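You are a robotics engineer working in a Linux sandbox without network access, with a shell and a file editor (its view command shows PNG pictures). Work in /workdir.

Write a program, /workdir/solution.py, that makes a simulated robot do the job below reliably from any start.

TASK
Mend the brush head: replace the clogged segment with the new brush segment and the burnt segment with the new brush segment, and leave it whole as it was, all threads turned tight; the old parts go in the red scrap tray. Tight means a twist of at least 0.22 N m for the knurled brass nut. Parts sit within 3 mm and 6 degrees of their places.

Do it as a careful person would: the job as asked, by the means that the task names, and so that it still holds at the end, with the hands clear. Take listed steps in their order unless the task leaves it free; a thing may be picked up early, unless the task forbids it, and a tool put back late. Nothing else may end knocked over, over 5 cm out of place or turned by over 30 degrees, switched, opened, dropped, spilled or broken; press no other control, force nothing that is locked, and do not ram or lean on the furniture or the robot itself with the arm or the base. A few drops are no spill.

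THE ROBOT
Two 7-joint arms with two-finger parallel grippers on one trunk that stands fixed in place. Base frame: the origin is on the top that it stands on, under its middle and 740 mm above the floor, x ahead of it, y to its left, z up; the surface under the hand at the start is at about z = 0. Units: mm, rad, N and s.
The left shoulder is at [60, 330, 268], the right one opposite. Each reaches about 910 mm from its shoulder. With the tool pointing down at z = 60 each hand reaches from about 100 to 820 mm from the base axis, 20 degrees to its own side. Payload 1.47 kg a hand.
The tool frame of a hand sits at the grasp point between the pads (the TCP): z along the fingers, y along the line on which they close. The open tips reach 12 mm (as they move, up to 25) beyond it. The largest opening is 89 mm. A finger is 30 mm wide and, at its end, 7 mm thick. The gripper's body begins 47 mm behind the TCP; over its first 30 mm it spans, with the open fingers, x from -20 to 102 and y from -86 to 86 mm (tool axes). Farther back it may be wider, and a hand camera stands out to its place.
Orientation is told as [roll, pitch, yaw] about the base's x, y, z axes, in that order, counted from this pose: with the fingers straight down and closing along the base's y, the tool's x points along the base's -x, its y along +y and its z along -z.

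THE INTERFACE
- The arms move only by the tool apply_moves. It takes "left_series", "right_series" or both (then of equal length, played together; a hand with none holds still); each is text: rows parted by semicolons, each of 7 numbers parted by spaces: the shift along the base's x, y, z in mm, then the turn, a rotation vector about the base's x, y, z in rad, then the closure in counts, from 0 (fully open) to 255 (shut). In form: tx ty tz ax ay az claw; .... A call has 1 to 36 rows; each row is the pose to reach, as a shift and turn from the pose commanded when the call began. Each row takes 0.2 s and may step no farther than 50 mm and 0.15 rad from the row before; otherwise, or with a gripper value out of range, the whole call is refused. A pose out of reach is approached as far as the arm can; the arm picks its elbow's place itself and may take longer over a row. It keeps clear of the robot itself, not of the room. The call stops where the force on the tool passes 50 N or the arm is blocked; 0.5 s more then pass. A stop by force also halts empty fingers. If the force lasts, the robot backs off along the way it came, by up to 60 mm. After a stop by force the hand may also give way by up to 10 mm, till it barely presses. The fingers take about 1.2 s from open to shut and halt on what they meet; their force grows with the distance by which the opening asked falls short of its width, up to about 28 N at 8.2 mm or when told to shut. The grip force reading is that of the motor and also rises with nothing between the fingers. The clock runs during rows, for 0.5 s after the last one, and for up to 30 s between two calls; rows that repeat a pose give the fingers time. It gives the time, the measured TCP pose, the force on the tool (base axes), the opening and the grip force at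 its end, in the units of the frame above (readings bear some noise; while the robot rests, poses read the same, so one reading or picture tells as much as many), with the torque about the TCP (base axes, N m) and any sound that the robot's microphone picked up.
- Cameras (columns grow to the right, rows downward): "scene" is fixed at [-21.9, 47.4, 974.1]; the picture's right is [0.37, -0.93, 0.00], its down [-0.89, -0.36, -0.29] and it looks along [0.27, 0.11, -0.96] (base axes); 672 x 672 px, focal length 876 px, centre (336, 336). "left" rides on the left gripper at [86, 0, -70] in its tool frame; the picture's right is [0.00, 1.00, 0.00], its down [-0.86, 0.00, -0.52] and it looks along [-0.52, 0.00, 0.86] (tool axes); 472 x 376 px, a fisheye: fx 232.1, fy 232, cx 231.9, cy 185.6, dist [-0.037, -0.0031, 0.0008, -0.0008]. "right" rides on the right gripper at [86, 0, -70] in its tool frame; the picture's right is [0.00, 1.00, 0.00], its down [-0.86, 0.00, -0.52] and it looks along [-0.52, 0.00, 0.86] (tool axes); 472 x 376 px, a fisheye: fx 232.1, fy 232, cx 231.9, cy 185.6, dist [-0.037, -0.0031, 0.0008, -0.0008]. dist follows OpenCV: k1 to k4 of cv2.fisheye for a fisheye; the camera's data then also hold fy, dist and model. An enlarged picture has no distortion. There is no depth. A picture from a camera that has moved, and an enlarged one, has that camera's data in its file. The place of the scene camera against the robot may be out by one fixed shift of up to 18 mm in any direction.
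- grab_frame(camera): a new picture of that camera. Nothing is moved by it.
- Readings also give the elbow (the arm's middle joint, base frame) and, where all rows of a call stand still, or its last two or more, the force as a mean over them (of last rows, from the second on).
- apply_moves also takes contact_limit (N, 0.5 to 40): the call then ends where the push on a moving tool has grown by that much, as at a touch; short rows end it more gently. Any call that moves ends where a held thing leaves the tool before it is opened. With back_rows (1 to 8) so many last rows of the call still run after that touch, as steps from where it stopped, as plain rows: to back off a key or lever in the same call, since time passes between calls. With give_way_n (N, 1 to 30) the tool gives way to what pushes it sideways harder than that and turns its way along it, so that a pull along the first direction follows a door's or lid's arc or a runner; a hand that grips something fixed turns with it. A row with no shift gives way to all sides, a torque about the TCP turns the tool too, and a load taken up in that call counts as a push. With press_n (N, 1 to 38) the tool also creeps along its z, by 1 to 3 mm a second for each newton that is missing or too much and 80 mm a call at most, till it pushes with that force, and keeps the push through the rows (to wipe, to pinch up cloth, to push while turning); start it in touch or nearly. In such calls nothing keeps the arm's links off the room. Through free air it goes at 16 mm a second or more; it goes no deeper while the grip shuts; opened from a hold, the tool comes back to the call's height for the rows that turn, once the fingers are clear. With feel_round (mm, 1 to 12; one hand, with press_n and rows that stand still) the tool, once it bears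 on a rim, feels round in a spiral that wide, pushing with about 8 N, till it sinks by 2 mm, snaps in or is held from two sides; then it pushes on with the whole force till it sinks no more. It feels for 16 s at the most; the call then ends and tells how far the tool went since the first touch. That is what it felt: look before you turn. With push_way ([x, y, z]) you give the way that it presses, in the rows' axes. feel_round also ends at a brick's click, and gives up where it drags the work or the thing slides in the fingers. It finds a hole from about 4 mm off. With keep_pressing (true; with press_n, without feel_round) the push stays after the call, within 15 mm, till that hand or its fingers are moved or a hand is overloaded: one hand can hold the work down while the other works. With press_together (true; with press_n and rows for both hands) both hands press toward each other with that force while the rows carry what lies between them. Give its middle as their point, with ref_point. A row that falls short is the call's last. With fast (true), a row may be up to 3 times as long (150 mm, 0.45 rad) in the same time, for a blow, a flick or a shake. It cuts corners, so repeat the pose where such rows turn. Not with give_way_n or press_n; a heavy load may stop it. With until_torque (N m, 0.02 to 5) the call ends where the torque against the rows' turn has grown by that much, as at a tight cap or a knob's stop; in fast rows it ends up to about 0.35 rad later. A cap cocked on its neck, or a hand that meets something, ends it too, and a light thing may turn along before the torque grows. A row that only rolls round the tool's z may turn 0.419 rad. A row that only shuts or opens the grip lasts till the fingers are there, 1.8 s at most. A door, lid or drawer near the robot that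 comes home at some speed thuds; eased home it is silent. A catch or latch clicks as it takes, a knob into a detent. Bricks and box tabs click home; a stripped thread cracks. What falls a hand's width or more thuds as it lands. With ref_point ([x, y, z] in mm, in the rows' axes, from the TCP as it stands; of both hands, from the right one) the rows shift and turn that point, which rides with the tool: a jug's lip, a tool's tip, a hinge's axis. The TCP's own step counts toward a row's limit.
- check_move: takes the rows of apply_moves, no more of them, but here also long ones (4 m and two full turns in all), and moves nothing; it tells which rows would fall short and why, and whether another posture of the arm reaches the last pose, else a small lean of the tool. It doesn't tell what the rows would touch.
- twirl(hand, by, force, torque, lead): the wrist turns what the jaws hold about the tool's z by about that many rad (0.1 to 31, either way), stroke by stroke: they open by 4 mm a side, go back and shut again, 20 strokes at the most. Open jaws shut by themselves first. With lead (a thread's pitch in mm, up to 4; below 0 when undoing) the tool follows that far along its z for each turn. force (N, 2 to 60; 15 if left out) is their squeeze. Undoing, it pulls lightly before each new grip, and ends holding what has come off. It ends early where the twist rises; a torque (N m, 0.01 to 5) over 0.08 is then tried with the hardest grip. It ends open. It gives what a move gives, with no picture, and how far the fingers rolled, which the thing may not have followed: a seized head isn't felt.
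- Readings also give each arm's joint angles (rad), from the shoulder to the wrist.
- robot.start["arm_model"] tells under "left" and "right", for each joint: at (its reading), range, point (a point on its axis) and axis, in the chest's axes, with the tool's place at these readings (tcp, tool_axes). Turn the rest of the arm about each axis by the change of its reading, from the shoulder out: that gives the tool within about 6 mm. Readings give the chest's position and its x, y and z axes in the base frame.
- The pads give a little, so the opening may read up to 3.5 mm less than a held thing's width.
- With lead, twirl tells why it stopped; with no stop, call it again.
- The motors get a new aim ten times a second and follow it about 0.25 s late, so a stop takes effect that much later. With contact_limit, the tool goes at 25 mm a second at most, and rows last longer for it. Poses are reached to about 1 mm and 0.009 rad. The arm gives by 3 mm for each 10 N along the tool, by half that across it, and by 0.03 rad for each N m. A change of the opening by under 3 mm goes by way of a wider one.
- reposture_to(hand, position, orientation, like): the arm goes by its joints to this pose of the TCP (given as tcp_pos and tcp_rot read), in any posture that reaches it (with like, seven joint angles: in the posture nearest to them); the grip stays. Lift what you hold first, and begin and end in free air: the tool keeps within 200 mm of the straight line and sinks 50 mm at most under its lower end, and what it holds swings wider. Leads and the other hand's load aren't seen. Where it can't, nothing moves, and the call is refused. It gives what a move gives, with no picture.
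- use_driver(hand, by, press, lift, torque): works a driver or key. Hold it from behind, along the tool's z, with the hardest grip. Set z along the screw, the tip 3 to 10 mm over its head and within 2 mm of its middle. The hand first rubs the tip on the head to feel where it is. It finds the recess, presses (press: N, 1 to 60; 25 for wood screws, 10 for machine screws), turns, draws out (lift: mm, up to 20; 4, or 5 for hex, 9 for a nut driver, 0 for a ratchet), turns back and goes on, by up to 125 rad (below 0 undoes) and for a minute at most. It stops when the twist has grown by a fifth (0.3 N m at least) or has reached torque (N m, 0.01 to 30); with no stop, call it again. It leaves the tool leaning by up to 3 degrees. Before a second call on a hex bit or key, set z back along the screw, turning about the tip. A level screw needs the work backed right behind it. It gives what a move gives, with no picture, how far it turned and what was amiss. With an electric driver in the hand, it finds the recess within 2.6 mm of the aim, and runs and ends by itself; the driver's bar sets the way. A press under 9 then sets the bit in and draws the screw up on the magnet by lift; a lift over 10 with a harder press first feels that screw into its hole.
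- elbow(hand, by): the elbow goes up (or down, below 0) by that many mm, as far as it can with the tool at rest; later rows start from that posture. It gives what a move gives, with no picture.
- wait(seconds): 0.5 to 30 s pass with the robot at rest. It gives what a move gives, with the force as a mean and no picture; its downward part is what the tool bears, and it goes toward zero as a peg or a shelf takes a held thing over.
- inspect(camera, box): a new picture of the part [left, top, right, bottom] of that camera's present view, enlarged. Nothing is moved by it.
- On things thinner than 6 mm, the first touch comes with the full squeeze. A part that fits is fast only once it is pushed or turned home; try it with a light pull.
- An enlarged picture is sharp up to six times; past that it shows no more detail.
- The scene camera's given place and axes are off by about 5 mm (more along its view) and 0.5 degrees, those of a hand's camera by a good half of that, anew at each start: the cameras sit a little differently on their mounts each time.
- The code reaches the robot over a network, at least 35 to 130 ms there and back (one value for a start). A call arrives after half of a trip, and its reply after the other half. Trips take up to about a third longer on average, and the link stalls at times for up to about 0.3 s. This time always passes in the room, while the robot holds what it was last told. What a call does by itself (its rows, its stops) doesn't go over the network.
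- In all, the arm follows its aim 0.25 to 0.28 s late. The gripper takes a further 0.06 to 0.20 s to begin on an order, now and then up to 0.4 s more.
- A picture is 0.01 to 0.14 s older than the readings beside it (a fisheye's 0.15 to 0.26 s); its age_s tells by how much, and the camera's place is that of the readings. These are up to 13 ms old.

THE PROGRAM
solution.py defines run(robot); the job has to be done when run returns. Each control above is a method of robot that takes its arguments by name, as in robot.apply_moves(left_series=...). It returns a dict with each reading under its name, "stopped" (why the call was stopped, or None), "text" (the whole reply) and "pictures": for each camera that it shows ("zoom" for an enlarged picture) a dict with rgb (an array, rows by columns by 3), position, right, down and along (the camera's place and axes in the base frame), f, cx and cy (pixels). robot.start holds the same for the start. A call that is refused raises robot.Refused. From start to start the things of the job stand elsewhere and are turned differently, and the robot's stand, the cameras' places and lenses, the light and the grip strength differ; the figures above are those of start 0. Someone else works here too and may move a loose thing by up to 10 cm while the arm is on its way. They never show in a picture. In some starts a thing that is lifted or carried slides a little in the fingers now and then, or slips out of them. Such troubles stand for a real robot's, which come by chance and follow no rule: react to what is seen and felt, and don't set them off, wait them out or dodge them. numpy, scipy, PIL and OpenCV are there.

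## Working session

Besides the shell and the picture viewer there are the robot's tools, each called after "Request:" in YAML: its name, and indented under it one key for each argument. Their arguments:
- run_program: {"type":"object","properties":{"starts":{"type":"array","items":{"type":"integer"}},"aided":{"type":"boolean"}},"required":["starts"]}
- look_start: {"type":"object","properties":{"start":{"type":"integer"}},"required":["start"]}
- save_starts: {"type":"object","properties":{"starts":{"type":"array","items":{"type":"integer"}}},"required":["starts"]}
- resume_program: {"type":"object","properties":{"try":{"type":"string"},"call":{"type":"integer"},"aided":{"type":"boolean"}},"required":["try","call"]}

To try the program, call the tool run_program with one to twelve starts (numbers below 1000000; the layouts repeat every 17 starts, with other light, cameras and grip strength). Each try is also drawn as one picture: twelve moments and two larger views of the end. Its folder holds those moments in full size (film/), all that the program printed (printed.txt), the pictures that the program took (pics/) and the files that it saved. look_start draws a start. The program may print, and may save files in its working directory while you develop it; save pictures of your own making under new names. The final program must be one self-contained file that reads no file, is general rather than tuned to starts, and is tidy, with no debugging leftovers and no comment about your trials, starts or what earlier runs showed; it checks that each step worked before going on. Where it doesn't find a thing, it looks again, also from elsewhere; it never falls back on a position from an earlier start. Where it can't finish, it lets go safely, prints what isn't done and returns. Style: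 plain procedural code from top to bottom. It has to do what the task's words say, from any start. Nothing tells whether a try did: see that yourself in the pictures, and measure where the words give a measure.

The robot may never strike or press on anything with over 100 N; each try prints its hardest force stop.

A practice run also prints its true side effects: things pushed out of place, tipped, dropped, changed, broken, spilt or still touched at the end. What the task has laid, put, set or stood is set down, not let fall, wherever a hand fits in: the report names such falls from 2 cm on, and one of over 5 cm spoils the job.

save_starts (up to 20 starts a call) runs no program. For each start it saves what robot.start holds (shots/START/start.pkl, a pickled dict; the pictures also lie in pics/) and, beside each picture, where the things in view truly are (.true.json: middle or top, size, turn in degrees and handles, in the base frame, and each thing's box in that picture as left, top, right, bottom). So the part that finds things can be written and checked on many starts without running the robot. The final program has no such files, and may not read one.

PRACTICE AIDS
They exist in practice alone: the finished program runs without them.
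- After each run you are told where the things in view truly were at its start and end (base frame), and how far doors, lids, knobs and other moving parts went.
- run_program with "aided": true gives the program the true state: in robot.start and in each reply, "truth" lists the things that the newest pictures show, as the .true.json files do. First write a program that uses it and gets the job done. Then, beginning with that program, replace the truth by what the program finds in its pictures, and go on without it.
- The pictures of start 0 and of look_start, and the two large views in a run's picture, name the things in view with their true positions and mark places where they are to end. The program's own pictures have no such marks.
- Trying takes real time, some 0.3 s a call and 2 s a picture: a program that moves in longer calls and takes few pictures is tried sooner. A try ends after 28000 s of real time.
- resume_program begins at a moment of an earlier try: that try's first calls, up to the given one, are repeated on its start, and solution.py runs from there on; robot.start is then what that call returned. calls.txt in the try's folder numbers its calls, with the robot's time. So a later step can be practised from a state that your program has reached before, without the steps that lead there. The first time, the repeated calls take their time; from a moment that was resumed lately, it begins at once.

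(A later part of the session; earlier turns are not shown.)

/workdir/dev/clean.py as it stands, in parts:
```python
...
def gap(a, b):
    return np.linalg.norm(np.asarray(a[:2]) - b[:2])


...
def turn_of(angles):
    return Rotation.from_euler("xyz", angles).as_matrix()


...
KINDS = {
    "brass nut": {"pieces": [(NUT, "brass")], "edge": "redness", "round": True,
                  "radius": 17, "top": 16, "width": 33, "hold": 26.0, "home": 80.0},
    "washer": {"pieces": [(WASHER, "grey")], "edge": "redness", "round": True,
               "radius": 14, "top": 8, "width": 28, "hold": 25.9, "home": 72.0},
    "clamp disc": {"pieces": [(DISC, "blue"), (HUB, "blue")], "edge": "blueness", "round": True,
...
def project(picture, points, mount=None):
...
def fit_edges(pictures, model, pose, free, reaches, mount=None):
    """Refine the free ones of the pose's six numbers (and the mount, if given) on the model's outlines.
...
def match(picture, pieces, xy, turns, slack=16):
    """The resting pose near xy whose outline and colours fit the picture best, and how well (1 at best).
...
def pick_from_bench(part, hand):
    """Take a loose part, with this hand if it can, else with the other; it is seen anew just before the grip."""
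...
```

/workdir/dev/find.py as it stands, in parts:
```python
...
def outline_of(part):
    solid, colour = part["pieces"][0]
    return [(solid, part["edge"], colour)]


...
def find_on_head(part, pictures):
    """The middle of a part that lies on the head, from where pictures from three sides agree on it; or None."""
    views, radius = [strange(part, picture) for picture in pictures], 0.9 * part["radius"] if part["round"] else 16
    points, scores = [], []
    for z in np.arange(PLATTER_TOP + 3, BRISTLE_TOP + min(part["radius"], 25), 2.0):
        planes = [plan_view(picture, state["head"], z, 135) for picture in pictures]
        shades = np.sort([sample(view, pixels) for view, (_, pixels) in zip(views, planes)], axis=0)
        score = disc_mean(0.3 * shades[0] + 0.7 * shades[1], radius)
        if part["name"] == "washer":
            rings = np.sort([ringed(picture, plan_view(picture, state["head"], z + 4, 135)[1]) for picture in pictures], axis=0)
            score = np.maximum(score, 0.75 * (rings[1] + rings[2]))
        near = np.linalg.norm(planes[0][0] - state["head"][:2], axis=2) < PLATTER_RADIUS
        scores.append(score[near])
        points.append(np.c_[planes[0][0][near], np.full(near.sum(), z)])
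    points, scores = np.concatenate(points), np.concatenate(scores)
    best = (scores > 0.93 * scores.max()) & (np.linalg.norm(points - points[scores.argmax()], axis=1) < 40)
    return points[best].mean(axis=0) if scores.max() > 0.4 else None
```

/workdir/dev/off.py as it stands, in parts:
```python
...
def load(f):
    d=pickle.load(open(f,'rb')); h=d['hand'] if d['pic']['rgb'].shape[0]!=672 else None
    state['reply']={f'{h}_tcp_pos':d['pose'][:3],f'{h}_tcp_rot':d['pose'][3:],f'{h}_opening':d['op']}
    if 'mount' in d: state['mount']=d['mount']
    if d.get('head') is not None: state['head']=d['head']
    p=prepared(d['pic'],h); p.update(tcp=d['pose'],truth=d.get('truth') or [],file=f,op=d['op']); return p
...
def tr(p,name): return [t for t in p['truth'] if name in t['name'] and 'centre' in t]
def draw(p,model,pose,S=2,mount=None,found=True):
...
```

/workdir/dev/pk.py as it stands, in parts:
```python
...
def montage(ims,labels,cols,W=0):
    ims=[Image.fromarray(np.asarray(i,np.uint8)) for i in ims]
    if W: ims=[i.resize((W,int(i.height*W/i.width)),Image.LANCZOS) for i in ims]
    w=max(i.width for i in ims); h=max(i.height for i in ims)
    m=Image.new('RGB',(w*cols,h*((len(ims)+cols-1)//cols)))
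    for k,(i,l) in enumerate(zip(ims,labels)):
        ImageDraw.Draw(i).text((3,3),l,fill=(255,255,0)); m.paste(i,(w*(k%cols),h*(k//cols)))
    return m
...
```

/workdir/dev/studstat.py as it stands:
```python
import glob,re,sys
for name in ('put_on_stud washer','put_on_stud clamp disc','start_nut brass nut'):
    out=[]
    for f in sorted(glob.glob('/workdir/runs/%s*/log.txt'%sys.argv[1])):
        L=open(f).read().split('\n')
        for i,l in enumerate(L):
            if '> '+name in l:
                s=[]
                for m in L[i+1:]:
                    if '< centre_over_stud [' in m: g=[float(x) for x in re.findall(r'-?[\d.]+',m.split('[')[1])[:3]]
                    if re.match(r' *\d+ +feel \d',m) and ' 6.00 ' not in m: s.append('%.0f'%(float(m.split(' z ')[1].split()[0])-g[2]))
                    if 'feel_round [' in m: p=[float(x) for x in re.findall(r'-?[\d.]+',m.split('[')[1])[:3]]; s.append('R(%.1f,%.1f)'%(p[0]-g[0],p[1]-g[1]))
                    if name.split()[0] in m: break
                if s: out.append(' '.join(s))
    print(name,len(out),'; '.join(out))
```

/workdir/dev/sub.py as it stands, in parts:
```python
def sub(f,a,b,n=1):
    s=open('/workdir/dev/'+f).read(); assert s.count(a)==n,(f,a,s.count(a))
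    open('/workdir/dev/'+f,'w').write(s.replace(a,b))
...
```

```bash
cd /workdir; cat dev/build.sh dev/debug.py dev/drops.py dev/off.py dev/t2.py dev/sub.py dev/lg.sh dev/sum.sh dev/pk.py dev/exp3.py; ls runs | tail -30
```

```text
#!/bin/sh
# build.sh [extra files]: joins the pieces into solution.py
cd /workdir/dev && cat head.py motion.py vision.py find.py plan.py job.py > /workdir/dev/clean.py && cat clean.py "$@" > /workdir/solution.py && python3 -m py_compile /workdir/solution.py && rm -rf /workdir/__pycache__


# ================================================================ DEBUG (development only)
import pickle, traceback, time as _time
_log = open('log.txt', 'w'); _D = {'depth': 0, 'n': 0, 'truth': None}
def R1(x, n=1): return np.round(np.array(x, float), n).tolist()
def fmt(v):
    if isinstance(v, dict): return v.get('name') or ('pic' if 'rgb' in v else 'dict')
    if isinstance(v, np.ndarray) and v.size == 6: return '[%.1f %.1f %.1f | %.2f %.2f %.2f]' % tuple(v)
    if isinstance(v, np.ndarray) and v.size < 6: return str(R1(v))
    if isinstance(v, np.ndarray): return 'arr'
    if isinstance(v, (float, np.floating)): return '%.2f' % v
    if isinstance(v, (list, tuple)): return '(' + ', '.join(fmt(x) for x in v) + ')' if len(v) < 7 else 'list%d' % len(v)
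    if callable(v): return getattr(v, '__name__', 'fn')
    return str(v)
def log(*a):
    _log.write('%5.0f %s%s\n' % (state['reply']['time'], ' ' * _D['depth'], ' '.join(fmt(x) for x in a))); _log.flush()
def _wrap(name, enter=True, extra=None):
    f = globals()[name]
    def g(*a, **k):
        if enter: log('>', name, *a); _D['depth'] += 1
        try: r = f(*a, **k)
        except Exception as e:
            if enter: _D['depth'] -= 1
            log('!', name, type(e).__name__, str(e)[:200]); raise
        if enter: _D['depth'] -= 1
        if not enter: log(name, *(extra(a, r) if extra else [*a, '->', r]))
        elif r is not None or extra: log('<', name, r, *(extra(a, r) if extra else []))
        return r
    g.__name__ = name; globals()[name] = g
def _truth(name, near):
    key = {'brass nut': 'nut', 'washer': 'washer', 'clamp disc': 'disc', 'tray': 'tray'}.get(name, 'segment')
    T = [t for t in (_D['truth'] or []) if key in t['name'] and 'centre' in t]
    if not T: return ''
    t = min(T, key=lambda t: gap(t['centre'], near)); c = np.array(t['centre'][:2]); yaw = np.radians(t.get('yaw', 0))
    if key == 'segment': c = c + 6 * unit(yaw)
    return 'TRUE-err %s z%.1f dyaw %.1f' % (R1(near[:2] - c), t['centre'][2], np.degrees(wrap(near[5] - yaw)))
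for _n in ('take_turn', 'survey', 'search', 'pick_from_bench', 'pick_from_head', 'lay_aside', 'scrap', 'seat_segment', 'put_on_stud', 'undo_nut',
           'start_nut', 'tighten_nut', 'lower', 'measure_pockets', 'check_segments', 'check_seated', 'follow_tray', 'stand_back', 'centre_over_stud', 'go_after', 'pick_astray'): _wrap(_n)
_wrap('feel', False, lambda a, r: [*a, '->', r, 'z', measured()[2], 'F', reading('ft_force'), 'op', float(reading('opening'))])
_wrap('feel_round', False, lambda a, r: [measured()])
_wrap('close_on', False, lambda a, r: [a[0], r, 'op', float(reading('opening')), measured(), 'wrist', wrist(measured())])
_wrap('let_go', False, lambda a, r: [*a])
_wrap('locate', False, lambda a, r: [a[0], r, a[0]['pose'], _truth(a[0]['name'], a[0]['pose'])])
_wrap('match', False, lambda a, r: [a[2], '->', r[0], r[1]])
_wrap('find_tray', False, lambda a, r: [r, _truth('tray', r) if r is not None else ''])
_wrap('fit_edges', False, lambda a, r: [a[1][0][1], a[2], '->', r[0], 'agree', r[2], '' if r[1] is None else R1(r[1], 3)])
_wrap('go_to_best', False, lambda a, r: [len(a[0]), '->', r[0], '' if r[0] is None else 'wrist %.1f span %.0f' % (wrist(r[0]), span(r[0]))])
_wrap('turn_nut', False, lambda a, r: [a[1], '->', str(r)[:80], 'z', a[0]['pose'][2], 'tq', float(reading('wrist_torque')[2]), 'F', reading('ft_force'), 'wrist', wrist(aim())])
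_wrap('twist', False, lambda a, r: [r, 'wrist', wrist(aim()), _nut_yaw()])
def _nut_yaw():
    if 'truth' not in state['robot'].start: return ''
    r = state['robot'].r.inspect(camera=state['hand'], box=[212, 210, 252, 250])
    return [t['yaw'] for t in r['truth'] if 'nut' in t['name']]
_wrap('name_segments', False, lambda a, r: [r, state['head']])
_wrap('find_on_head', False, lambda a, r: [a[0], r, _truth(a[0]['name'], np.r_[r, 0, 0, 0]) if r is not None else [(t['name'], t['centre']) for t in _D['truth'] or [] if a[0]['name'].split()[-1] in t['name']]])
_wrap('find_head', False, lambda a, r: [r])
class _Proxy:
    def __init__(s, r): s.r = r; s.start = r.start; s.Refused = r.Refused
    def __getattr__(s, name):
        def call(**k):
            try: r = getattr(s.r, name)(**k)
            except s.r.Refused as e:
                log('REFUSED', name, str(e)[:300]); raise
            if name in ('grab_frame', 'inspect'):
                _D['n'] += 1; _D['truth'] = r.get('truth'); h = k['camera'] if k['camera'] != 'scene' else state['hand']
                tag = next((f.name for f in traceback.extract_stack()[::-1] if f.name not in ('call', 'photo', 'close_up', 'g', '<listcomp>', 'look_at_head')), '')
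                log('pic', _D['n'], tag); q = state['reply']
                pickle.dump(dict(pic=list(r['pictures'].values())[0], hand=h, pose=np.r_[q[h + '_tcp_pos'], q[h + '_tcp_rot']], op=q[h + '_opening'], truth=r.get('truth'),
                                 mount=state['mount'], head=state.get('head'), tray=state.get('tray'), parts=state['parts'], state={k: v for k, v in state.items() if k not in ('robot', 'reply')}), open('s%03d_%s.pkl' % (_D['n'], tag), 'wb'))
            elif name == 'check_move':
                if 'fall short' in r['text']: log('check_move:', __import__('re').sub(r'(, \d+)+(, \d+)', r'..\2', r['text'])[:130].replace('\n', '|'))
            else:
                t = r['text']; head = t[:t.find('time:')] if 'time:' in t else t[:200]
                if r['stopped'] and not ('changed by as much' in r['stopped'] or 'torque grew' in r['stopped']) or 'feel_round' in k or 'sound' in t.lower() or 'out of reach' in t or 'heard' in t:
                    log('REPLY', name, {a: b for a, b in k.items() if 'series' not in a}.__repr__(), 'stopped=', r['stopped'], '|', ' / '.join(l for l in t.split('\n') if not l.startswith(('left', 'right', 'chest', 'time', 'stopped in')))[:420])
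            return r
        return call
def restore(path, **more):
    import glob
    d = pickle.load(open(glob.glob('/workdir/runs/' + path + '*')[0], 'rb')); aims = state['aim']
    if 'state' in d: state.update(d['state'])
    else: state.update(head=d['head'], tray=d['tray'], mount=d['mount'], parts=d['parts'], hand=d['hand'], main=d['hand'], map_centre=d['head'][:2], margin=np.full((281, 281), 200.0))
    state['aim'] = aims; state.update(more)
    state['claw'] = {h: int(round(255 * (1 - state['reply'][h + '_opening'] / 89))) for h in SHOULDER}
    if state['held']: state['claw'][state['hand']] = 255
    return {p['name'] + str(sum(q['name'] == p['name'] for q in state['parts'][:i]) or ''): p for i, p in enumerate(state['parts'])}
_run = run
def run(robot):
    try: _run(_Proxy(robot))
    except Exception:
        _log.write(traceback.format_exc()); _log.flush(); raise
    print('sim time %.0f' % state['reply']['time'])
# ---- dev only: lets go of parts at random moments of their way, to exercise the recovery
import os, re
_m = re.search(r'start(\d+)', os.getcwd()); _S = int(_m[1]) if _m else 0
_rng = np.random.default_rng(_S); _C = {'at': None, 'n': {}}
_ODDS = {} if _S < 5000 else {'washer': (1, 0.5, 1, 0.5)} if _S < 6000 else {'washer': (0,), 'brass nut': (0.35, 0.35), 'clamp disc': (0.25, 0.25), 'good segment': (0.25, 0.25), 'clogged segment': (0.25,), 'burnt segment': (0.25,)}
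_close_on, _play = close_on, play
def close_on(part, grip):
    r = _close_on(part, grip); _C['at'] = None; _C['fresh'] = r
    return r
def play(poses, **options):
    part = state['held']
    if part and part['place'] == 'hand' and 'press_n' not in options and 'until_torque' not in options:
        if _C.get('fresh'):
            _C['fresh'] = False; k = _C['n'][part['name']] = _C['n'].get(part['name'], -1) + 1; odds = _ODDS.get(part['name'], ())
            if k < len(odds) and _rng.random() < odds[k]: _C['at'] = int(_rng.uniform(4, 16) if _rng.random() < 0.4 else _rng.uniform(14, 48))
        if _C['at'] is not None:
            if _C['at'] >= len(poses): _C['at'] -= len(poses)
            else:
                k, _C['at'] = _C['at'], None
                if _play(poses[:k + 1], **options): return 'stopped'
                log('FORCED DROP', part, aim(), 'r', gap(aim(), state['head'])); state['held'] = None; jaws(part['pinch'] + 5)
                raise Dropped('dev drop')
    return _play(poses, **options)
import sys,glob,pickle,time
sys.path.insert(0,'/workdir/dev')
from pk import montage
exec(open('/workdir/dev/clean.py').read())
state.update(empty=[],way_out=[],mount={'left':np.zeros(6),'right':np.zeros(6)},parts=[],held=None)
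np.set_printoptions(precision=2,suppress=True,linewidth=160)
R='/workdir/runs/'
def load(f):
    d=pickle.load(open(f,'rb')); h=d['hand'] if d['pic']['rgb'].shape[0]!=672 else None
    state['reply']={f'{h}_tcp_pos':d['pose'][:3],f'{h}_tcp_rot':d['pose'][3:],f'{h}_opening':d['op']}
    if 'mount' in d: state['mount']=d['mount']
    if d.get('head') is not None: state['head']=d['head']
    p=prepared(d['pic'],h); p.update(tcp=d['pose'],truth=d.get('truth') or [],file=f,op=d['op']); return p
def L(run,n): return load(glob.glob(R+f'{run}/s{n:03d}*')[0])
def tr(p,name): return [t for t in p['truth'] if name in t['name'] and 'centre' in t]
def draw(p,model,pose,S=2,mount=None,found=True):
    im=cv2.resize(p['rgb'],None,fx=S,fy=S,interpolation=cv2.INTER_CUBIC)
    for piece in model:
        c=cv2.convexHull(project(p,placed(piece[0],pose),mount).astype(np.float32))
        cv2.polylines(im,[np.round((c*S-.5)*16).astype(np.int32)],True,(0,255,255),1,cv2.LINE_AA,4)
        if found and len(piece)==3:
            pts,pix,n,w=edges_of(p,*piece,pose,1.5,mount)
            for a,b in zip(pix,w):
                if b>0.2: cv2.circle(im,tuple(np.round(a*S-.5).astype(int)),1,(255,0,255),-1)
    return im
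def classes(p):
    m=p['maps']; col=dict(mat=(0,120,0),red=(255,0,0),orange=(255,130,0),brass=(255,255,0),blue=(0,0,255),dark=(60,60,60))
    im=sum(m[k][...,None]*np.array(v) for k,v in col.items())+(m['grey']-m['dark'])[...,None]*220
    return np.clip(im,0,255).astype(np.uint8)
exec(open('/workdir/dev/off.py').read())
src=open('/workdir/dev/find.py').read(); src=src[src.index('def find_on_head'):].replace('return points[best].mean(axis=0) if scores.max() > 0.4 else None','return points[best].mean(axis=0), scores.max(), max(M)').replace('points, scores = [], []','points, scores, M = [], [], [0]').replace('score = np.maximum(score,','M.append(score.max()); score = np.maximum(score,')
exec(src)
from multiprocessing import Pool
def one(f):
    n=int(f.split('/')[-1][1:4]); run=f.split('/')[-2]
    ps=[L(run,n+k) for k in range(3)]; d=pickle.load(open(ps[0]['file'],'rb')); state['parts']=d['parts']
    lost=[p for p in d['parts'] if p['fallen'] and p['place']=='bench' and not p['known']]
    if len(lost)!=1: return ''
    part=lost[0]; t0=time.time(); r=find_on_head(part,ps); T=[t for p in ps for t in tr(p,part['name'].split()[-1])]
    t=min(T,key=lambda t:np.linalg.norm(t['centre']-r[0]))['centre'] if T else [0,0,0]
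    return '%s %s %s sc %.2f col %.2f %s'%(run[-7:],part['name'][:6],'HEAD' if gap(t,state['head'])<89 and t[2]>50 else 'off',r[1],r[2],np.round(r[0]-t) if gap(t,state['head'])<89 else '')
fs=[]
for run in sorted(glob.glob(R+sys.argv[1]+'*')):
    fs+=sorted(glob.glob(run+'/s*go_after.pkl'))[::3][:4]
with Pool(8) as P: print('\n'.join(sorted([x for x in P.map(one,fs) if x],key=lambda s:(s.split()[1:3],s[s.index('sc'):]))))
def sub(f,a,b,n=1):
    s=open('/workdir/dev/'+f).read(); assert s.count(a)==n,(f,a,s.count(a))
    open('/workdir/dev/'+f,'w').write(s.replace(a,b))
def between(f,a,b,new):
    s=open('/workdir/dev/'+f).read(); i=s.index(a); j=s.index(b,i+1) if b else len(s)
    open('/workdir/dev/'+f,'w').write(s[:i]+new+s[j:])
#!/bin/sh
# lg.sh run [from time] [to time]
awk -v a=${2:-0} -v b=${3:-99999} '$1>=a && $1<=b' /workdir/runs/$1/log.txt | grep -vE " pic |< lower|< lay_aside|match|> lower" | sed 's/| 0.00 0.00/|/g; s/| -0.00 0.00/|/g; s/| 0.00 -0.00/|/g; s/| -0.00 -0.00/|/g' | cut -c1-${W:-200}
#!/bin/sh
# sum.sh batch: the unusual lines of each run's log
for r in /workdir/runs/$1_start*; do echo "== $(basename $r)"; grep -E "FORCED|^ *[0-9]+ ! |find_on_head|close_on.*False|locate.*False|> pick_astray|feel .* 5.00 8 -> True|feel_round \[|go_to_best.*None|Error|< (seat_segment|put_on_stud|start_nut) False|1.57 0.00.*TRUE|force on the tool passed" $r/log.txt | sed 's/| -\?0.00 -\?0.00/|/g' | cut -c1-${W:-130} | head -${N:-14}; done
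import sys,pickle,glob,os,numpy as np
from PIL import Image, ImageDraw
def montage(ims,labels,cols,W=0):
    ims=[Image.fromarray(np.asarray(i,np.uint8)) for i in ims]
    if W: ims=[i.resize((W,int(i.height*W/i.width)),Image.LANCZOS) for i in ims]
    w=max(i.width for i in ims); h=max(i.height for i in ims)
    m=Image.new('RGB',(w*cols,h*((len(ims)+cols-1)//cols)))
    for k,(i,l) in enumerate(zip(ims,labels)):
        ImageDraw.Draw(i).text((3,3),l,fill=(255,255,0)); m.paste(i,(w*(k%cols),h*(k//cols)))
    return m
if __name__=='__main__':
    out,cols=sys.argv[1],int(sys.argv[2]); fs=sys.argv[3:]
    montage([pickle.load(open(f,'rb'))['pic']['rgb'] for f in fs],[f.split('/')[-2][:3]+' '+os.path.basename(f)[:-4] for f in fs],cols,int(os.environ.get('W',0))).save(out)
def mend(to_do):
    P=restore('026_start55/s018'); d=P['clamp disc']; state['held']=None
    xy=np.array([206.9,70.5]); yaw=aim()[5]
    for op in (52,45):
        jaws(op); move(at(xy,45,yaw)); feel(22,3,30); move_z(45)
    move_z(90); move(at(xy+[-20,-110],90,yaw))
    for op in (52,39,28):
        jaws(op); move_z(36); feel(15,3,30); move_z(45)
def stand_back(): pass
024_start43
024_start44
024_start47
024_start50
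025_start47
026_start25
026_start47
026_start51
026_start54
026_start55
026_start57
026_start58
026_start59
026_start60
026_start63
026_start65
026_start66
027_start55
028_start5001
028_start5002
028_start5003
028_start5004
028_start5005
028_start5006
028_start5007
028_start5008
028_start5009
028_start5010
028_start5011
028_start5012
```

```bash
cd /workdir/dev; python3 - <<'E'
from sub import *
sub('find.py','score = np.maximum(score, 0.75 * (rings[1] + rings[2]))','score = np.maximum(score, 0.4 * (rings[1] + rings[2]))')
E
cd /workdir; dev/build.sh; nproc; time python3 dev/t2.py '02[468]'
```

```text
2
start35 brass  HEAD sc 0.63 col 0.00 [-2. -1.  3.]
start36 brass  HEAD sc 0.63 col 0.00 [1. 1. 1.]
start39 brass  HEAD sc 0.71 col 0.00 [-0. -0. -7.]
start43 brass  HEAD sc 0.73 col 0.00 [-1.  1.  3.]
start39 burnt  HEAD sc 0.75 col 0.00 [ -6.  39. -15.]
start35 clamp  HEAD sc 0.77 col 0.00 [ 1.  2. -3.]
start35 clamp  HEAD sc 0.77 col 0.00 [ 1.  3. -3.]
start50 clamp  HEAD sc 0.78 col 0.00 [  1.  -3. -39.]
start39 clamp  HEAD sc 0.96 col 0.00 [-1. -0. -3.]
start51 clamp  off sc 0.00 col 0.00 
start42 clogge off sc 0.66 col 0.00 
start42 clogge off sc 0.66 col 0.00 
start42 clogge off sc 0.67 col 0.00 
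start42 clogge off sc 0.68 col 0.00 
start50 good s off sc 0.00 col 0.00 
start44 good s HEAD sc 0.98 col 0.00 [ -2.  -9. -13.]
start44 good s HEAD sc 0.98 col 0.00 [ -2.  -9. -13.]
start44 good s HEAD sc 0.98 col 0.00 [ -2.  -9. -13.]
start44 good s HEAD sc 0.98 col 0.00 [ -2. -10. -13.]
art5011 washer HEAD sc 0.44 col 0.44 [-0. -2. -9.]
art5007 washer HEAD sc 0.65 col 0.25 [-1.  0. -1.]
art5001 washer HEAD sc 0.66 col 0.29 [-0. -0.  0.]
art5005 washer HEAD sc 0.68 col 0.24 [-0. -1. -1.]
start47 washer HEAD sc 0.78 col 0.78 [1. 2. 1.]
start50 washer HEAD sc 0.81 col 0.81 [-1.  1. -3.]
start43 washer HEAD sc 0.82 col 0.82 [ 0. -1. -1.]
art5003 washer HEAD sc 0.82 col 0.82 [ 1. -1. -1.]
start35 washer HEAD sc 0.83 col 0.83 [-0. -1. -0.]
start39 washer HEAD sc 0.83 col 0.83 [-1.  0. -6.]
start65 washer HEAD sc 0.83 col 0.83 [-4.  0. -2.]
start36 washer HEAD sc 0.86 col 0.86 [-0.  0. -1.]
start51 washer HEAD sc 0.86 col 0.86 [-0. -2. -1.]
art5008 washer HEAD sc 0.86 col 0.86 [-1. -1.  1.]
art5006 washer off sc 0.28 col 0.05 
art5009 washer off sc 0.28 col 0.07 
art5006 washer off sc 0.29 col 0.03 
art5006 washer off sc 0.29 col 0.04 
start25 washer off sc 0.29 col 0.05 
art5003 washer off sc 0.29 col 0.05 
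start25 washer off sc 0.29 col 0.06 
art5010 washer off sc 0.29 col 0.06 
start25 washer off sc 0.30 col 0.05 
start25 washer off sc 0.30 col 0.05 
art5009 washer off sc 0.30 col 0.07 
art5003 washer off sc 0.31 col 0.04 
art5006 washer off sc 0.31 col 0.04 
art5009 washer off sc 0.31 col 0.06 
art5010 washer off sc 0.31 col 0.06 
start47 washer off sc 0.32 col 0.04 
start47 washer off sc 0.32 col 0.05 
start47 washer off sc 0.32 col 0.05 
art5004 washer off sc 0.32 col 0.05 
art5005 washer off sc 0.32 col 0.05 
art5002 washer off sc 0.32 col 0.06 
art5010 washer off sc 0.32 col 0.06 
art5002 washer off sc 0.32 col 0.07 
art5001 washer off sc 0.33 col 0.04 
art5004 washer off sc 0.33 col 0.05 
art5010 washer off sc 0.33 col 0.05 
art5004 washer off sc 0.33 col 0.06 
art5002 washer off sc 0.33 col 0.07 
art5008 washer off sc 0.35 col 0.03 
art5008 washer off sc 0.35 col 0.04 <string>:17: RuntimeWarning: Mean of empty slice.
numpy/_core/_methods.py:136: RuntimeWarning: invalid value encountered in divide
  ret = um.true_divide(
<string>:17: RuntimeWarning: Mean of empty slice.
numpy/_core/_methods.py:136: RuntimeWarning: invalid value encountered in divide
  ret = um.true_divide(

real	0m56.336s
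user	1m49.363s
sys	0m1.664s
```

```bash
cd /workdir; N=12 W=150 dev/sum.sh 028 | head -150
```

```text
== 028_start5001
  146 ! lay_aside Dropped the brass nut slipped out of the fingers
  210  FORCED DROP washer [192.4 81.2 162.0 | 4.19] r 183.60
  211 ! lay_aside Dropped dev drop
  237  find_on_head washer None ((steel washer, (185.00, 58.00, 4.00)))
  324  go_to_best 24 -> None 
  422  go_to_best 24 -> None 
  475  feel_round [207.6 283.7 94.6 | 0.01 0.01 2.62]
  532  feel_round [264.2 249.7 85.3 | 0.01 0.02 -1.93]
  569   FORCED DROP washer [264.8 248.9 136.6 | -1.91] r 0.95
  570 ! put_on_stud Dropped dev drop
  597  find_on_head washer None ((steel washer, (265.00, 250.00, 76.00)))
  599   locate washer False [264.8 249.5 0.0 | 0.00] TRUE-err [-0.2, -0.5] z76.0 dyaw -59.0
== 028_start5002
  167  FORCED DROP washer [319.4 -32.8 162.0 | 1.57] r 150.61
  168 ! lay_aside Dropped dev drop
  196  find_on_head washer None ((steel washer, (320.00, -33.00, 4.00)))
  214  FORCED DROP washer [322.0 -32.2 133.5 | 0.52] r 148.74
  215 ! lay_aside Dropped dev drop
  248  find_on_head washer None ((steel washer, (361.00, -60.00, 4.00)))
  270  FORCED DROP washer [351.2 -53.2 161.8 | 1.05] r 155.69
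  271 ! lay_aside Dropped dev drop
  301  find_on_head washer None ((steel washer, (352.00, -52.00, 4.00)))
  467  feel_round [351.9 47.2 94.7 | -2.35]
== 028_start5003
  169  FORCED DROP washer [413.2 118.0 162.1 | 3.06] r 24.90
  170 ! lay_aside Dropped dev drop
  195  find_on_head washer [403.2, 118.1, 61.3] TRUE-err [1.2, -0.9] z62.0 dyaw 137.0
  252  FORCED DROP washer [283.1 153.7 162.0 | 2.09] r 153.88
  253 ! lay_aside Dropped dev drop
  281  find_on_head washer None ((steel washer, (279.00, 148.00, 4.00)))
  308   FORCED DROP washer [283.0 153.4 26.9 | 0.52] r 153.98
  309 ! lay_aside Dropped dev drop
  344  find_on_head washer None ((steel washer, (281.00, 153.00, 4.00)))
== 028_start5004
  169   FORCED DROP washer [212.8 60.0 147.6 | 2.10] r 152.05
  170 ! lay_aside Dropped dev drop
  199  find_on_head washer None ((steel washer, (235.00, 54.00, 13.00)))
  202   locate washer False [212.3 60.3 0.0 | 0.00] TRUE-err [-22.7, 6.3] z13.0 dyaw -87.0
  202   locate washer False [212.3 60.3 0.0 | 0.00] TRUE-err [-22.7, 6.3] z13.0 dyaw -87.0
  213   locate washer True [231.3 54.4 14.0 | 1.57 0.00 1.57] TRUE-err [-3.7, 0.4] z13.0 dyaw 3.0
  216   locate washer True [232.4 55.1 14.0 | 1.57 0.00 1.44] TRUE-err [-2.6, 1.1] z13.0 dyaw -4.5
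  225  locate washer True [232.5 53.7 14.0 | 1.57 0.00 1.44] TRUE-err [-2.5, -0.3] z13.0 dyaw -4.5
  513   FORCED DROP washer [216.0 61.3 147.9 | 2.09] r 148.87
  514 ! put_on_stud Dropped dev drop
  543  find_on_head washer None ((steel washer, (216.00, 63.00, 4.00)))
  561   FORCED DROP washer [219.4 64.1 157.2 | 0.52] r 145.60
== 028_start5005
  170   FORCED DROP washer [291.9 -76.3 96.3 | 2.09] r 153.85
  171 ! lay_aside Dropped dev drop
  201  find_on_head washer None ((steel washer, (315.00, -69.00, 4.00)))
  324  close_on good segment False op 45.20 [209.7 -63.5 46.6 | -1.96] wrist 2.39
  364 < seat_segment False
  400  feel_round [315.0 11.2 95.4 | 0.00 0.01 -2.36]
  479 < seat_segment False
  590  FORCED DROP washer [363.8 59.7 132.9 | -3.87] r 0.03
  591 ! put_on_stud Dropped dev drop
  619  find_on_head washer None ((steel washer, (364.00, 60.00, 76.00)))
  621   locate washer False [363.8 59.6 0.0 | 0.00] TRUE-err [-0.2, -0.4] z76.0 dyaw 177.0
  621   locate washer False [363.8 59.6 0.0 | 0.00] TRUE-err [-0.2, -0.4] z76.0 dyaw 177.0
== 028_start5006
  171   FORCED DROP washer [134.3 20.1 68.6 | 2.10] r 162.74
  172 ! lay_aside Dropped dev drop
  201  find_on_head washer None ((steel washer, (169.00, 13.00, 4.00)))
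  231   FORCED DROP washer [133.8 20.8 35.0 | 0.52] r 163.39
  232 ! lay_aside Dropped dev drop
  266  find_on_head washer None ((steel washer, (133.00, 23.00, 4.00)))
  292   FORCED DROP washer [133.9 20.7 53.8 | 0.52] r 163.20
  294 ! lay_aside Dropped dev drop
  327  find_on_head washer None ((steel washer, (134.00, 21.00, 4.00)))
  350  FORCED DROP washer [134.1 20.0 73.5 | 0.52] r 162.89
  351 ! lay_aside Dropped dev drop
  385  find_on_head washer None ((steel washer, (139.00, 37.00, 4.00)))
== 028_start5007
  171  FORCED DROP washer [363.6 -130.6 160.5 | 4.19] r 0.39
  172 ! lay_aside Dropped dev drop
  197  find_on_head washer None ((steel washer, (365.00, -131.00, 76.00)))
  198   locate washer False [363.5 -131.1 0.0 | 0.00] TRUE-err [-1.5, -0.1] z76.0 dyaw 58.0
  198   locate washer True [590.0 -317.7 14.0 | 1.57 0.00 1.31] TRUE-err [225.0, -186.7] z76.0 dyaw 133.0
  203   locate washer False [590.0 -317.7 14.0 | 1.57 0.00 1.31] TRUE-err [225.0, -186.7] z76.0 dyaw 133.0
  213   locate washer False [590.0 -317.7 14.0 | 1.57 0.00 1.31] TRUE-err [225.0, -186.7] z76.0 dyaw 133.0
  217   locate washer False [590.0 -317.7 14.0 | 1.57 0.00 1.31] TRUE-err [225.0, -186.7] z76.0 dyaw 133.0
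  228   locate washer False [590.0 -317.7 14.0 | 1.57 0.00 1.31] TRUE-err [225.0, -186.7] z76.0 dyaw 133.0
  236   go_to_best 24 -> None 
  236   go_to_best 24 -> None 
  236   go_to_best 24 -> None 
== 028_start5008
  166  FORCED DROP washer [429.2 121.4 161.9 | 3.03] r 10.38
  168 ! lay_aside Dropped dev drop
  192  find_on_head washer [421.2, 100.4, 63.0] TRUE-err [-0.8, -0.6] z62.0 dyaw -78.0
  486   FORCED DROP washer [289.8 137.3 161.9 | 2.13] r 144.69
  488 ! put_on_stud Dropped dev drop
  516  find_on_head washer None ((steel washer, (293.00, 208.00, 4.00)))
  519   locate washer True [288.3 200.7 14.0 | 1.57 0.00 2.62] TRUE-err [-4.7, -7.3] z4.0 dyaw 79.0
  554   FORCED DROP washer [295.0 210.0 161.9 | 1.06] r 160.42
  555 ! put_on_stud Dropped dev drop
  586  find_on_head washer None ((steel washer, (294.00, 208.00, 4.00)))
  624  feel_round [432.7 131.5 99.3 | 2.65]
== 028_start5009
  170   FORCED DROP washer [355.1 3.3 108.2 | 1.57] r 150.92
  171 ! lay_aside Dropped dev drop
  202  find_on_head washer None ((steel washer, (355.00, 4.00, 4.00)))
  221  FORCED DROP washer [354.9 3.9 94.2 | 1.57] r 150.53
  222 ! lay_aside Dropped dev drop
  253  find_on_head washer None ((steel washer, (354.00, 4.00, 4.00)))
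  282   FORCED DROP washer [354.9 3.4 26.9 | 1.57] r 151.00
  284 ! lay_aside Dropped dev drop
  316  find_on_head washer None ((steel washer, (355.00, 3.00, 4.00)))
  456  feel_round [387.7 84.1 95.0 | -2.37]
  598  feel 26.40 5.00 8 -> True z 53.60 F [-1.1, -0.3, 1.8] op 41.40
== 028_start5010
  176  FORCED DROP washer [348.3 -206.4 162.0 | 3.40] r 77.81
  178 ! lay_aside Dropped dev drop
  204  find_on_head washer None ((steel washer, (359.00, -436.00, 4.00)))
  206   locate washer False [347.5 -206.1 0.0 | 0.00] TRUE-err [-11.5, 229.9] z4.0 dyaw -6.0
  206   locate washer False [347.5 -206.1 0.0 | 0.00] TRUE-err [-11.5, 229.9] z4.0 dyaw -6.0
  246   FORCED DROP washer [331.9 -282.1 83.8 | 3.14] r 155.29
  247 ! lay_aside Dropped dev drop
  277  find_on_head washer None ((steel washer, (341.00, -277.00, 4.00)))
  305  FORCED DROP washer [341.3 -276.7 162.1 | 3.62] r 148.33
  306 ! lay_aside Dropped dev drop
  332  find_on_head washer None ((steel washer, (341.00, -277.00, 4.00)))
  360   FORCED DROP washer [332.0 -282.2 30.7 | 1.05] r 155.35
== 028_start5011
  170  FORCED DROP washer [394.9 118.3 162.1 | 2.68] r 23.91
  171 ! lay_aside Dropped dev drop
  197  find_on_head washer [389.9, 133.8, 61.9] TRUE-err [-0.1, -2.2] z71.0 dyaw 175.0
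  233   locate washer False [343.1 326.8 0.0 | 0.00] 
  233   locate washer False [343.1 326.8 0.0 | 0.00] TRUE-err [-49.9, 195.8] z58.0 dyaw -171.0
  241   locate washer False [343.1 326.8 0.0 | 0.00] TRUE-err [-49.9, 195.8] z58.0 dyaw -171.0
  247   locate washer False [343.1 326.8 0.0 | 0.00] TRUE-err [-49.9, 195.8] z58.0 dyaw -171.0
  257   locate washer False [343.1 326.8 0.0 | 0.00] 
  267   locate washer False [343.1 326.8 0.0 | 0.00] 
  267   locate washer False [343.1 326.8 0.0 | 0.00] TRUE-err [-49.9, 195.8] z58.0 dyaw -171.0
  273   locate washer False [343.1 326.8 0.0 | 0.00] TRUE-err [-49.9, 195.8] z58.0 dyaw -171.0
  273   go_to_best 24 -> None 
== 028_start5012
  166   FORCED DROP washer [241.4 18.1 159.7 | 5.76] r 233.07
  167 ! lay_aside Dropped dev drop
  200   FORCED DROP washer [241.3 17.7 63.9 | 4.71] r 233.55
  201 ! lay_aside Dropped dev drop
  232  FORCED DROP washer [241.3 18.0 162.0 | 4.71] r 233.24
  233 ! lay_aside Dropped dev drop
  240   locate washer True [167.5 -20.9 14.0 | 1.57 0.00 2.62] TRUE-err [0.5, 1.1] z4.0 dyaw 99.0
  273  FORCED DROP washer [241.3 18.0 162.0 | 4.19] r 233.24
  274 ! lay_aside Dropped dev drop
  357  go_to_best 24 -> None 
  416 < seat_segment False
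  475  go_to_best 24 -> None 
```

```bash
cd /workdir; W=170 dev/lg.sh 028_start5004 540 700 | head -60; python3 dev/studstat.py '02[68]' | tail -40
```

```text
  543  find_on_head washer None ((steel washer, (216.00, 63.00, 4.00)))
  543 > pick_from_bench washer left
  543  > search washer
  546   go_to_best 24 -> [216.4 62.1 170.0 | 0.32] wrist -1.8 span 310
  546   fit_edges redness [217.9 63.0 0.0 | 0.00] -> [217.8 62.7 0.0 | 0.00] agree 1.00 
  546   locate washer True [217.8 62.7 0.0 | 0.00] TRUE-err [1.8, -0.3] z4.0 dyaw -45.0
  546  < search True
  548  go_to_best 12 -> [217.8 62.7 25.9 | 0.52] wrist -1.6 span 310
  552  fit_edges redness [216.9 62.9 0.0 | 0.00] -> [219.2 64.0 0.0 | 0.00] agree 0.46 
  552  locate washer True [219.2 64.0 0.0 | 0.00] TRUE-err [3.2, 1.0] z4.0 dyaw -45.0
  557  feel 26.40 5.00 8 -> False z 26.40 F [0.5, 1.6, -0.3] op 41.20
  559  close_on washer True op 26.90 [219.6 63.9 26.5 | 0.52] wrist -1.59
  559 > put_on_stud washer
  559  > centre_over_stud washer 72.00 0.00
  561   FORCED DROP washer [219.4 64.1 157.2 | 0.52] r 145.60
  561   REPLY apply_moves {} stopped= None | heard: thud
  562  ! centre_over_stud Dropped dev drop
  562 ! put_on_stud Dropped dev drop
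  562 > go_after washer
  596  find_on_head washer None ((steel washer, (191.00, 84.00, 4.00)))
  596 > pick_from_bench washer left
  596  > search washer
  599   go_to_best 24 -> [219.0 64.2 170.0 | 0.32] wrist -1.8 span 310
  599   fit_edges redness [192.1 84.7 0.0 | 0.00] -> [192.1 84.5 0.0 | 0.00] agree 1.00 
  599   locate washer True [192.1 84.5 0.0 | 0.00] TRUE-err [1.1, 0.5] z4.0 dyaw -34.0
  599  < search True
  601  go_to_best 12 -> [192.1 84.5 25.9 | 0.52] wrist -1.5 span 279
  605  fit_edges redness [191.3 83.6 0.0 | 0.00] -> [193.8 85.2 0.0 | 0.00] agree 0.46 
  605  locate washer True [193.8 85.2 0.0 | 0.00] TRUE-err [2.8, 1.2] z4.0 dyaw -34.0
  610  feel 26.40 5.00 8 -> False z 26.50 F [-0.5, -0.4, 1.3] op 41.10
  612  close_on washer True op 27.90 [193.5 84.9 26.2 | 0.52] wrist -1.55
  612 > put_on_stud washer
  612  > centre_over_stud washer 72.00 0.00
  625  < centre_over_stud [364.9 59.9 97.9 | 2.42]
  628  feel 93.90 5.00 -> True z 116.20 F [-0.1, -0.8, 0.5] op 27.90
  628  REPLY apply_moves {'press_n': 10, 'feel_round': 4} stopped= stopped in row 3 (left hand): it sank and bears again, or is held from two sides; the commanded pose is
  634  feel_round [365.9 59.1 110.0 | 0.01 0.01 2.41]
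  636  feel 93.90 5.00 -> True z 108.40 F [0.9, -0.3, 0.1] op 25.90
  636  REPLY apply_moves {'press_n': 10, 'feel_round': 4} stopped= stopped in row 3 (left hand): it sank and bears again, or is held from two sides; the commanded pose is
  649  feel_round [377.7 51.5 99.2 | 0.00 0.02 2.42]
  650  feel 93.90 5.00 -> True z 97.60 F [-1.0, 0.4, 0.5] op 25.90
  654  let_go washer head [364.9 59.9 72.0 | 0.00]
  654 < put_on_stud True
  654 > pick_from_bench brass nut left
  657  go_to_best 12 -> [340.9 211.9 26.0 | 2.62] wrist -0.1 span 305
  660  fit_edges redness [343.9 211.4 0.0 | 0.00] -> [343.5 211.9 0.0 | 0.00] agree 0.93 
  660  locate brass nut True [343.5 211.9 0.0 | 0.00] TRUE-err [1.5, -0.1] z8.0 dyaw 50.0
  665  feel 26.50 5.00 8 -> False z 26.10 F [-0.1, -0.5, 1.0] op 46.10
  667  close_on brass nut True op 33.40 [343.4 211.7 25.9 | 2.62] wrist -0.13
  667 > start_nut brass nut
  667  > centre_over_stud brass nut 89.00 2.50
  679   fit_edges redness [364.9 59.9 110.7 | 2.30] -> [365.8 59.2 110.6 | 2.30] agree 0.29 
  681  < centre_over_stud [364.9 59.9 115.0 | -1.37]
  684  feel 110.00 4.00 -> True z 116.20 F [-1.1, 0.7, -0.2] op 32.70
  690  turn_nut -5.00 -> None z 87.81 tq 0.06 F [-3.8, 2.4, 0.6] wrist -2.50
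  691  feel 119.08 6.00 -> True z 113.80 F [-2.2, 1.6, -0.5] op 32.70
  693 < start_nut True
  693 > tighten_nut brass nut
  699  close_on brass nut True op 34.00 [364.4 59.3 113.7 | -1.37] wrist 2.50
put_on_stud washer 19 0; 0; 1; -0; -0; -0; 0; -0; 0; 1; 18 R(-0.9,-2.3) -0; -0; 0; 18 R(1.0,-0.8) 10 R(12.8,-8.4) -0; 16 R(-1.3,1.2) -0; 17 R(-1.6,1.1) -1; 2; 0; -1
put_on_stud clamp disc 21 -2; -2; -2; 16 R(-1.4,0.3) -3; 10 R(-0.6,0.4) -1; 18 R(0.1,0.2) -2; -2; -2; -2; -2; -2; 10 R(-0.8,-0.8) -2; -2; -2; -2; -2; -2; -1; -2; -2; 17 R(0.4,0.0) -2
start_nut brass nut 19 -0; 0; -0; -1; 0; -0; 1; 0; -0; 0; 0; -0; 1; 1; 0; -0; -0; 0; 0
```

```bash
cd /workdir; grep -n "pic" runs/028_start5004/log.txt | awk '$2>=596 && $2<=612'; cat > dev/t.py <<'E'
exec(open('/workdir/dev/off.py').read())
import re
ims=[];labs=[]
for run in sorted(glob.glob(R+'02[68]*')):
    for f in sorted(glob.glob(run+'/s*pick_from_bench.pkl')):
        p=load(f); T=tr(p,'washer')
        if not T or gap(T[0]['centre'],p['tcp'])>12 or T[0]['centre'][2]>5: continue
        c=np.array(T[0]['centre'],float); w={**KINDS['washer']}
        pose0,q,_=match(p,w['pieces'],c[:2],[(0,0,0)])
        pose,_,a=fit_edges([p],outline_of(w),pose0,[0,1],(4,2,1))
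        Rz=turn_of([0,0,-p['tcp'][5]])[:2,:2]
        print(run[-7:],f[-25:-20],'match',Rz@(pose0[:2]-c[:2]),'fit',Rz@(pose[:2]-c[:2]),'%.2f'%a)
        if len(ims)<12 and (a<0.6 or len(ims)<2):
            im=draw(p,outline_of(w),pose,2); x,y=(project(p,c)*2).astype(int); ims.append(im[max(0,y-150):y+150,max(0,x-150):x+150]); labs.append(run[-7:]+' %.2f'%a)
montage(ims,labs,4).save('/workdir/pics/a.png')
E
python3 dev/t.py | head -60
```

```text
255:  596  pic 37 go_after
257:  596 > pick_from_bench washer left
260:  599   pic 38 search
266:  605  pic 39 pick_from_bench
start25 /s022 match [0. 2.] fit [-0.56  1.36] 0.74
start47 /s021 match [ 0. -1.] fit [ 0.07 -0.57] 0.87
start54 /s017 match [0. 0.] fit [-0.57 -0.15] 0.61
start54 /s019 match [0. 0.] fit [ 2.6  -0.22] 0.48
start55 /s021 match [-0.86  0.5 ] fit [-0.04  0.08] 0.81
start57 /s021 match [-0.87  0.5 ] fit [-0.8   0.11] 0.85
start58 /s023 match [-1.37 -0.36] fit [-0.78 -1.05] 0.89
start59 /s021 match [0. 0.] fit [-0.47  0.02] 0.65
start60 /s022 match [-1.  1.] fit [-0.07  0.47] 0.77
start63 /s022 match [ 1. -0.] fit [ 0.16 -0.33] 0.61
start65 /s024 match [0. 0.] fit [-0.45  0.37] 0.71
start66 /s019 match [0.87 0.5 ] fit [2.59 0.61] 0.46
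art5001 /s012 match [0. 0.] fit [0.49 0.35] 0.61
art5001 /s024 match [ 1.36 -0.37] fit [ 0.42 -0.41] 0.62
art5002 /s010 match [0. 0.] fit [ 2.12 -0.28] 0.42
art5002 /s015 match [-0.86 -0.5 ] fit [-0.68 -0.24] 0.64
art5002 /s020 match [0. 0.] fit [ 2.37 -0.39] 0.41
art5002 /s036 match [-1.73  1.  ] fit [-0.93  0.64] 0.73
art5003 /s015 match [-0.5  -0.87] fit [ 2.52 -0.87] 0.50
art5003 /s020 match [-0.5  -0.87] fit [ 2.13 -0.92] 0.49
art5003 /s036 match [-0.87  0.5 ] fit [-0.56  0.4 ] 0.77
art5004 /s029 match [-2.23  0.13] fit [-0.84 -0.64] 0.88
art5004 /s034 match [ 0.87 -0.5 ] fit [ 3.29 -0.7 ] 0.46
art5004 /s039 match [ 0.87 -0.5 ] fit [ 0.36 -0.46] 0.63
art5005 /s010 match [-0.5   0.87] fit [-0.22  0.77] 0.64
art5005 /s030 match [-1.73  1.01] fit [-0.46 -0.06] 0.85
art5006 /s010 match [-0.5  -0.86] fit [-0.69 -0.58] 0.60
art5006 /s015 match [ 0.87 -0.5 ] fit [ 0.15 -0.5 ] 0.61
art5006 /s020 match [-0.5  -0.87] fit [ 2.68 -0.94] 0.47
art5006 /s025 match [ 0.37 -1.37] fit [-0.21 -1.39] 0.60
art5006 /s041 match [-0. -1.] fit [ 1.99 -0.87] 0.46
art5008 /s031 match [-0.5   0.86] fit [-0.53  0.6 ] 1.00
art5008 /s032 match [0. 0.] fit [2.37 0.36] 0.47
art5008 /s037 match [-1.37  0.36] fit [1.68 0.18] 0.50
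art5009 /s010 match [-1. -0.] fit [-0.08  0.2 ] 0.78
art5009 /s015 match [-0. -1.] fit [ 0.29 -0.69] 0.71
art5009 /s020 match [0. 0.] fit [ 0.53 -0.27] 0.61
art5009 /s036 match [-0.87 -0.5 ] fit [-0.6  -1.21] 0.75
art5009 /s038 match [0. 0.] fit [ 0.69 -0.39] 0.64
art5010 /s013 match [-1.  0.] fit [-0.41 -0.23] 0.64
art5010 /s018 match [-2.23  0.13] fit [-0.56 -0.16] 0.91
art5010 /s023 match [0. 0.] fit [0.44 0.64] 0.85
art5010 /s028 match [-0. -1.] fit [-0.67 -1.26] 0.64
art5010 /s044 match [-0. -1.] fit [-0.74 -0.89] 0.62
art5012 /s007 match [0. 0.] fit [2.61 0.3 ] 0.53
art5012 /s009 match [-0.  1.] fit [2.49 0.55] 0.54
art5012 /s011 match [-0.87 -0.5 ] fit [-1.35 -0.44] 1.00
art5012 /s012 match [0. 0.] fit [2.41 0.11] 0.48
art5012 /s014 match [0. 0.] fit [ 2.3 -0.1] 0.50
```

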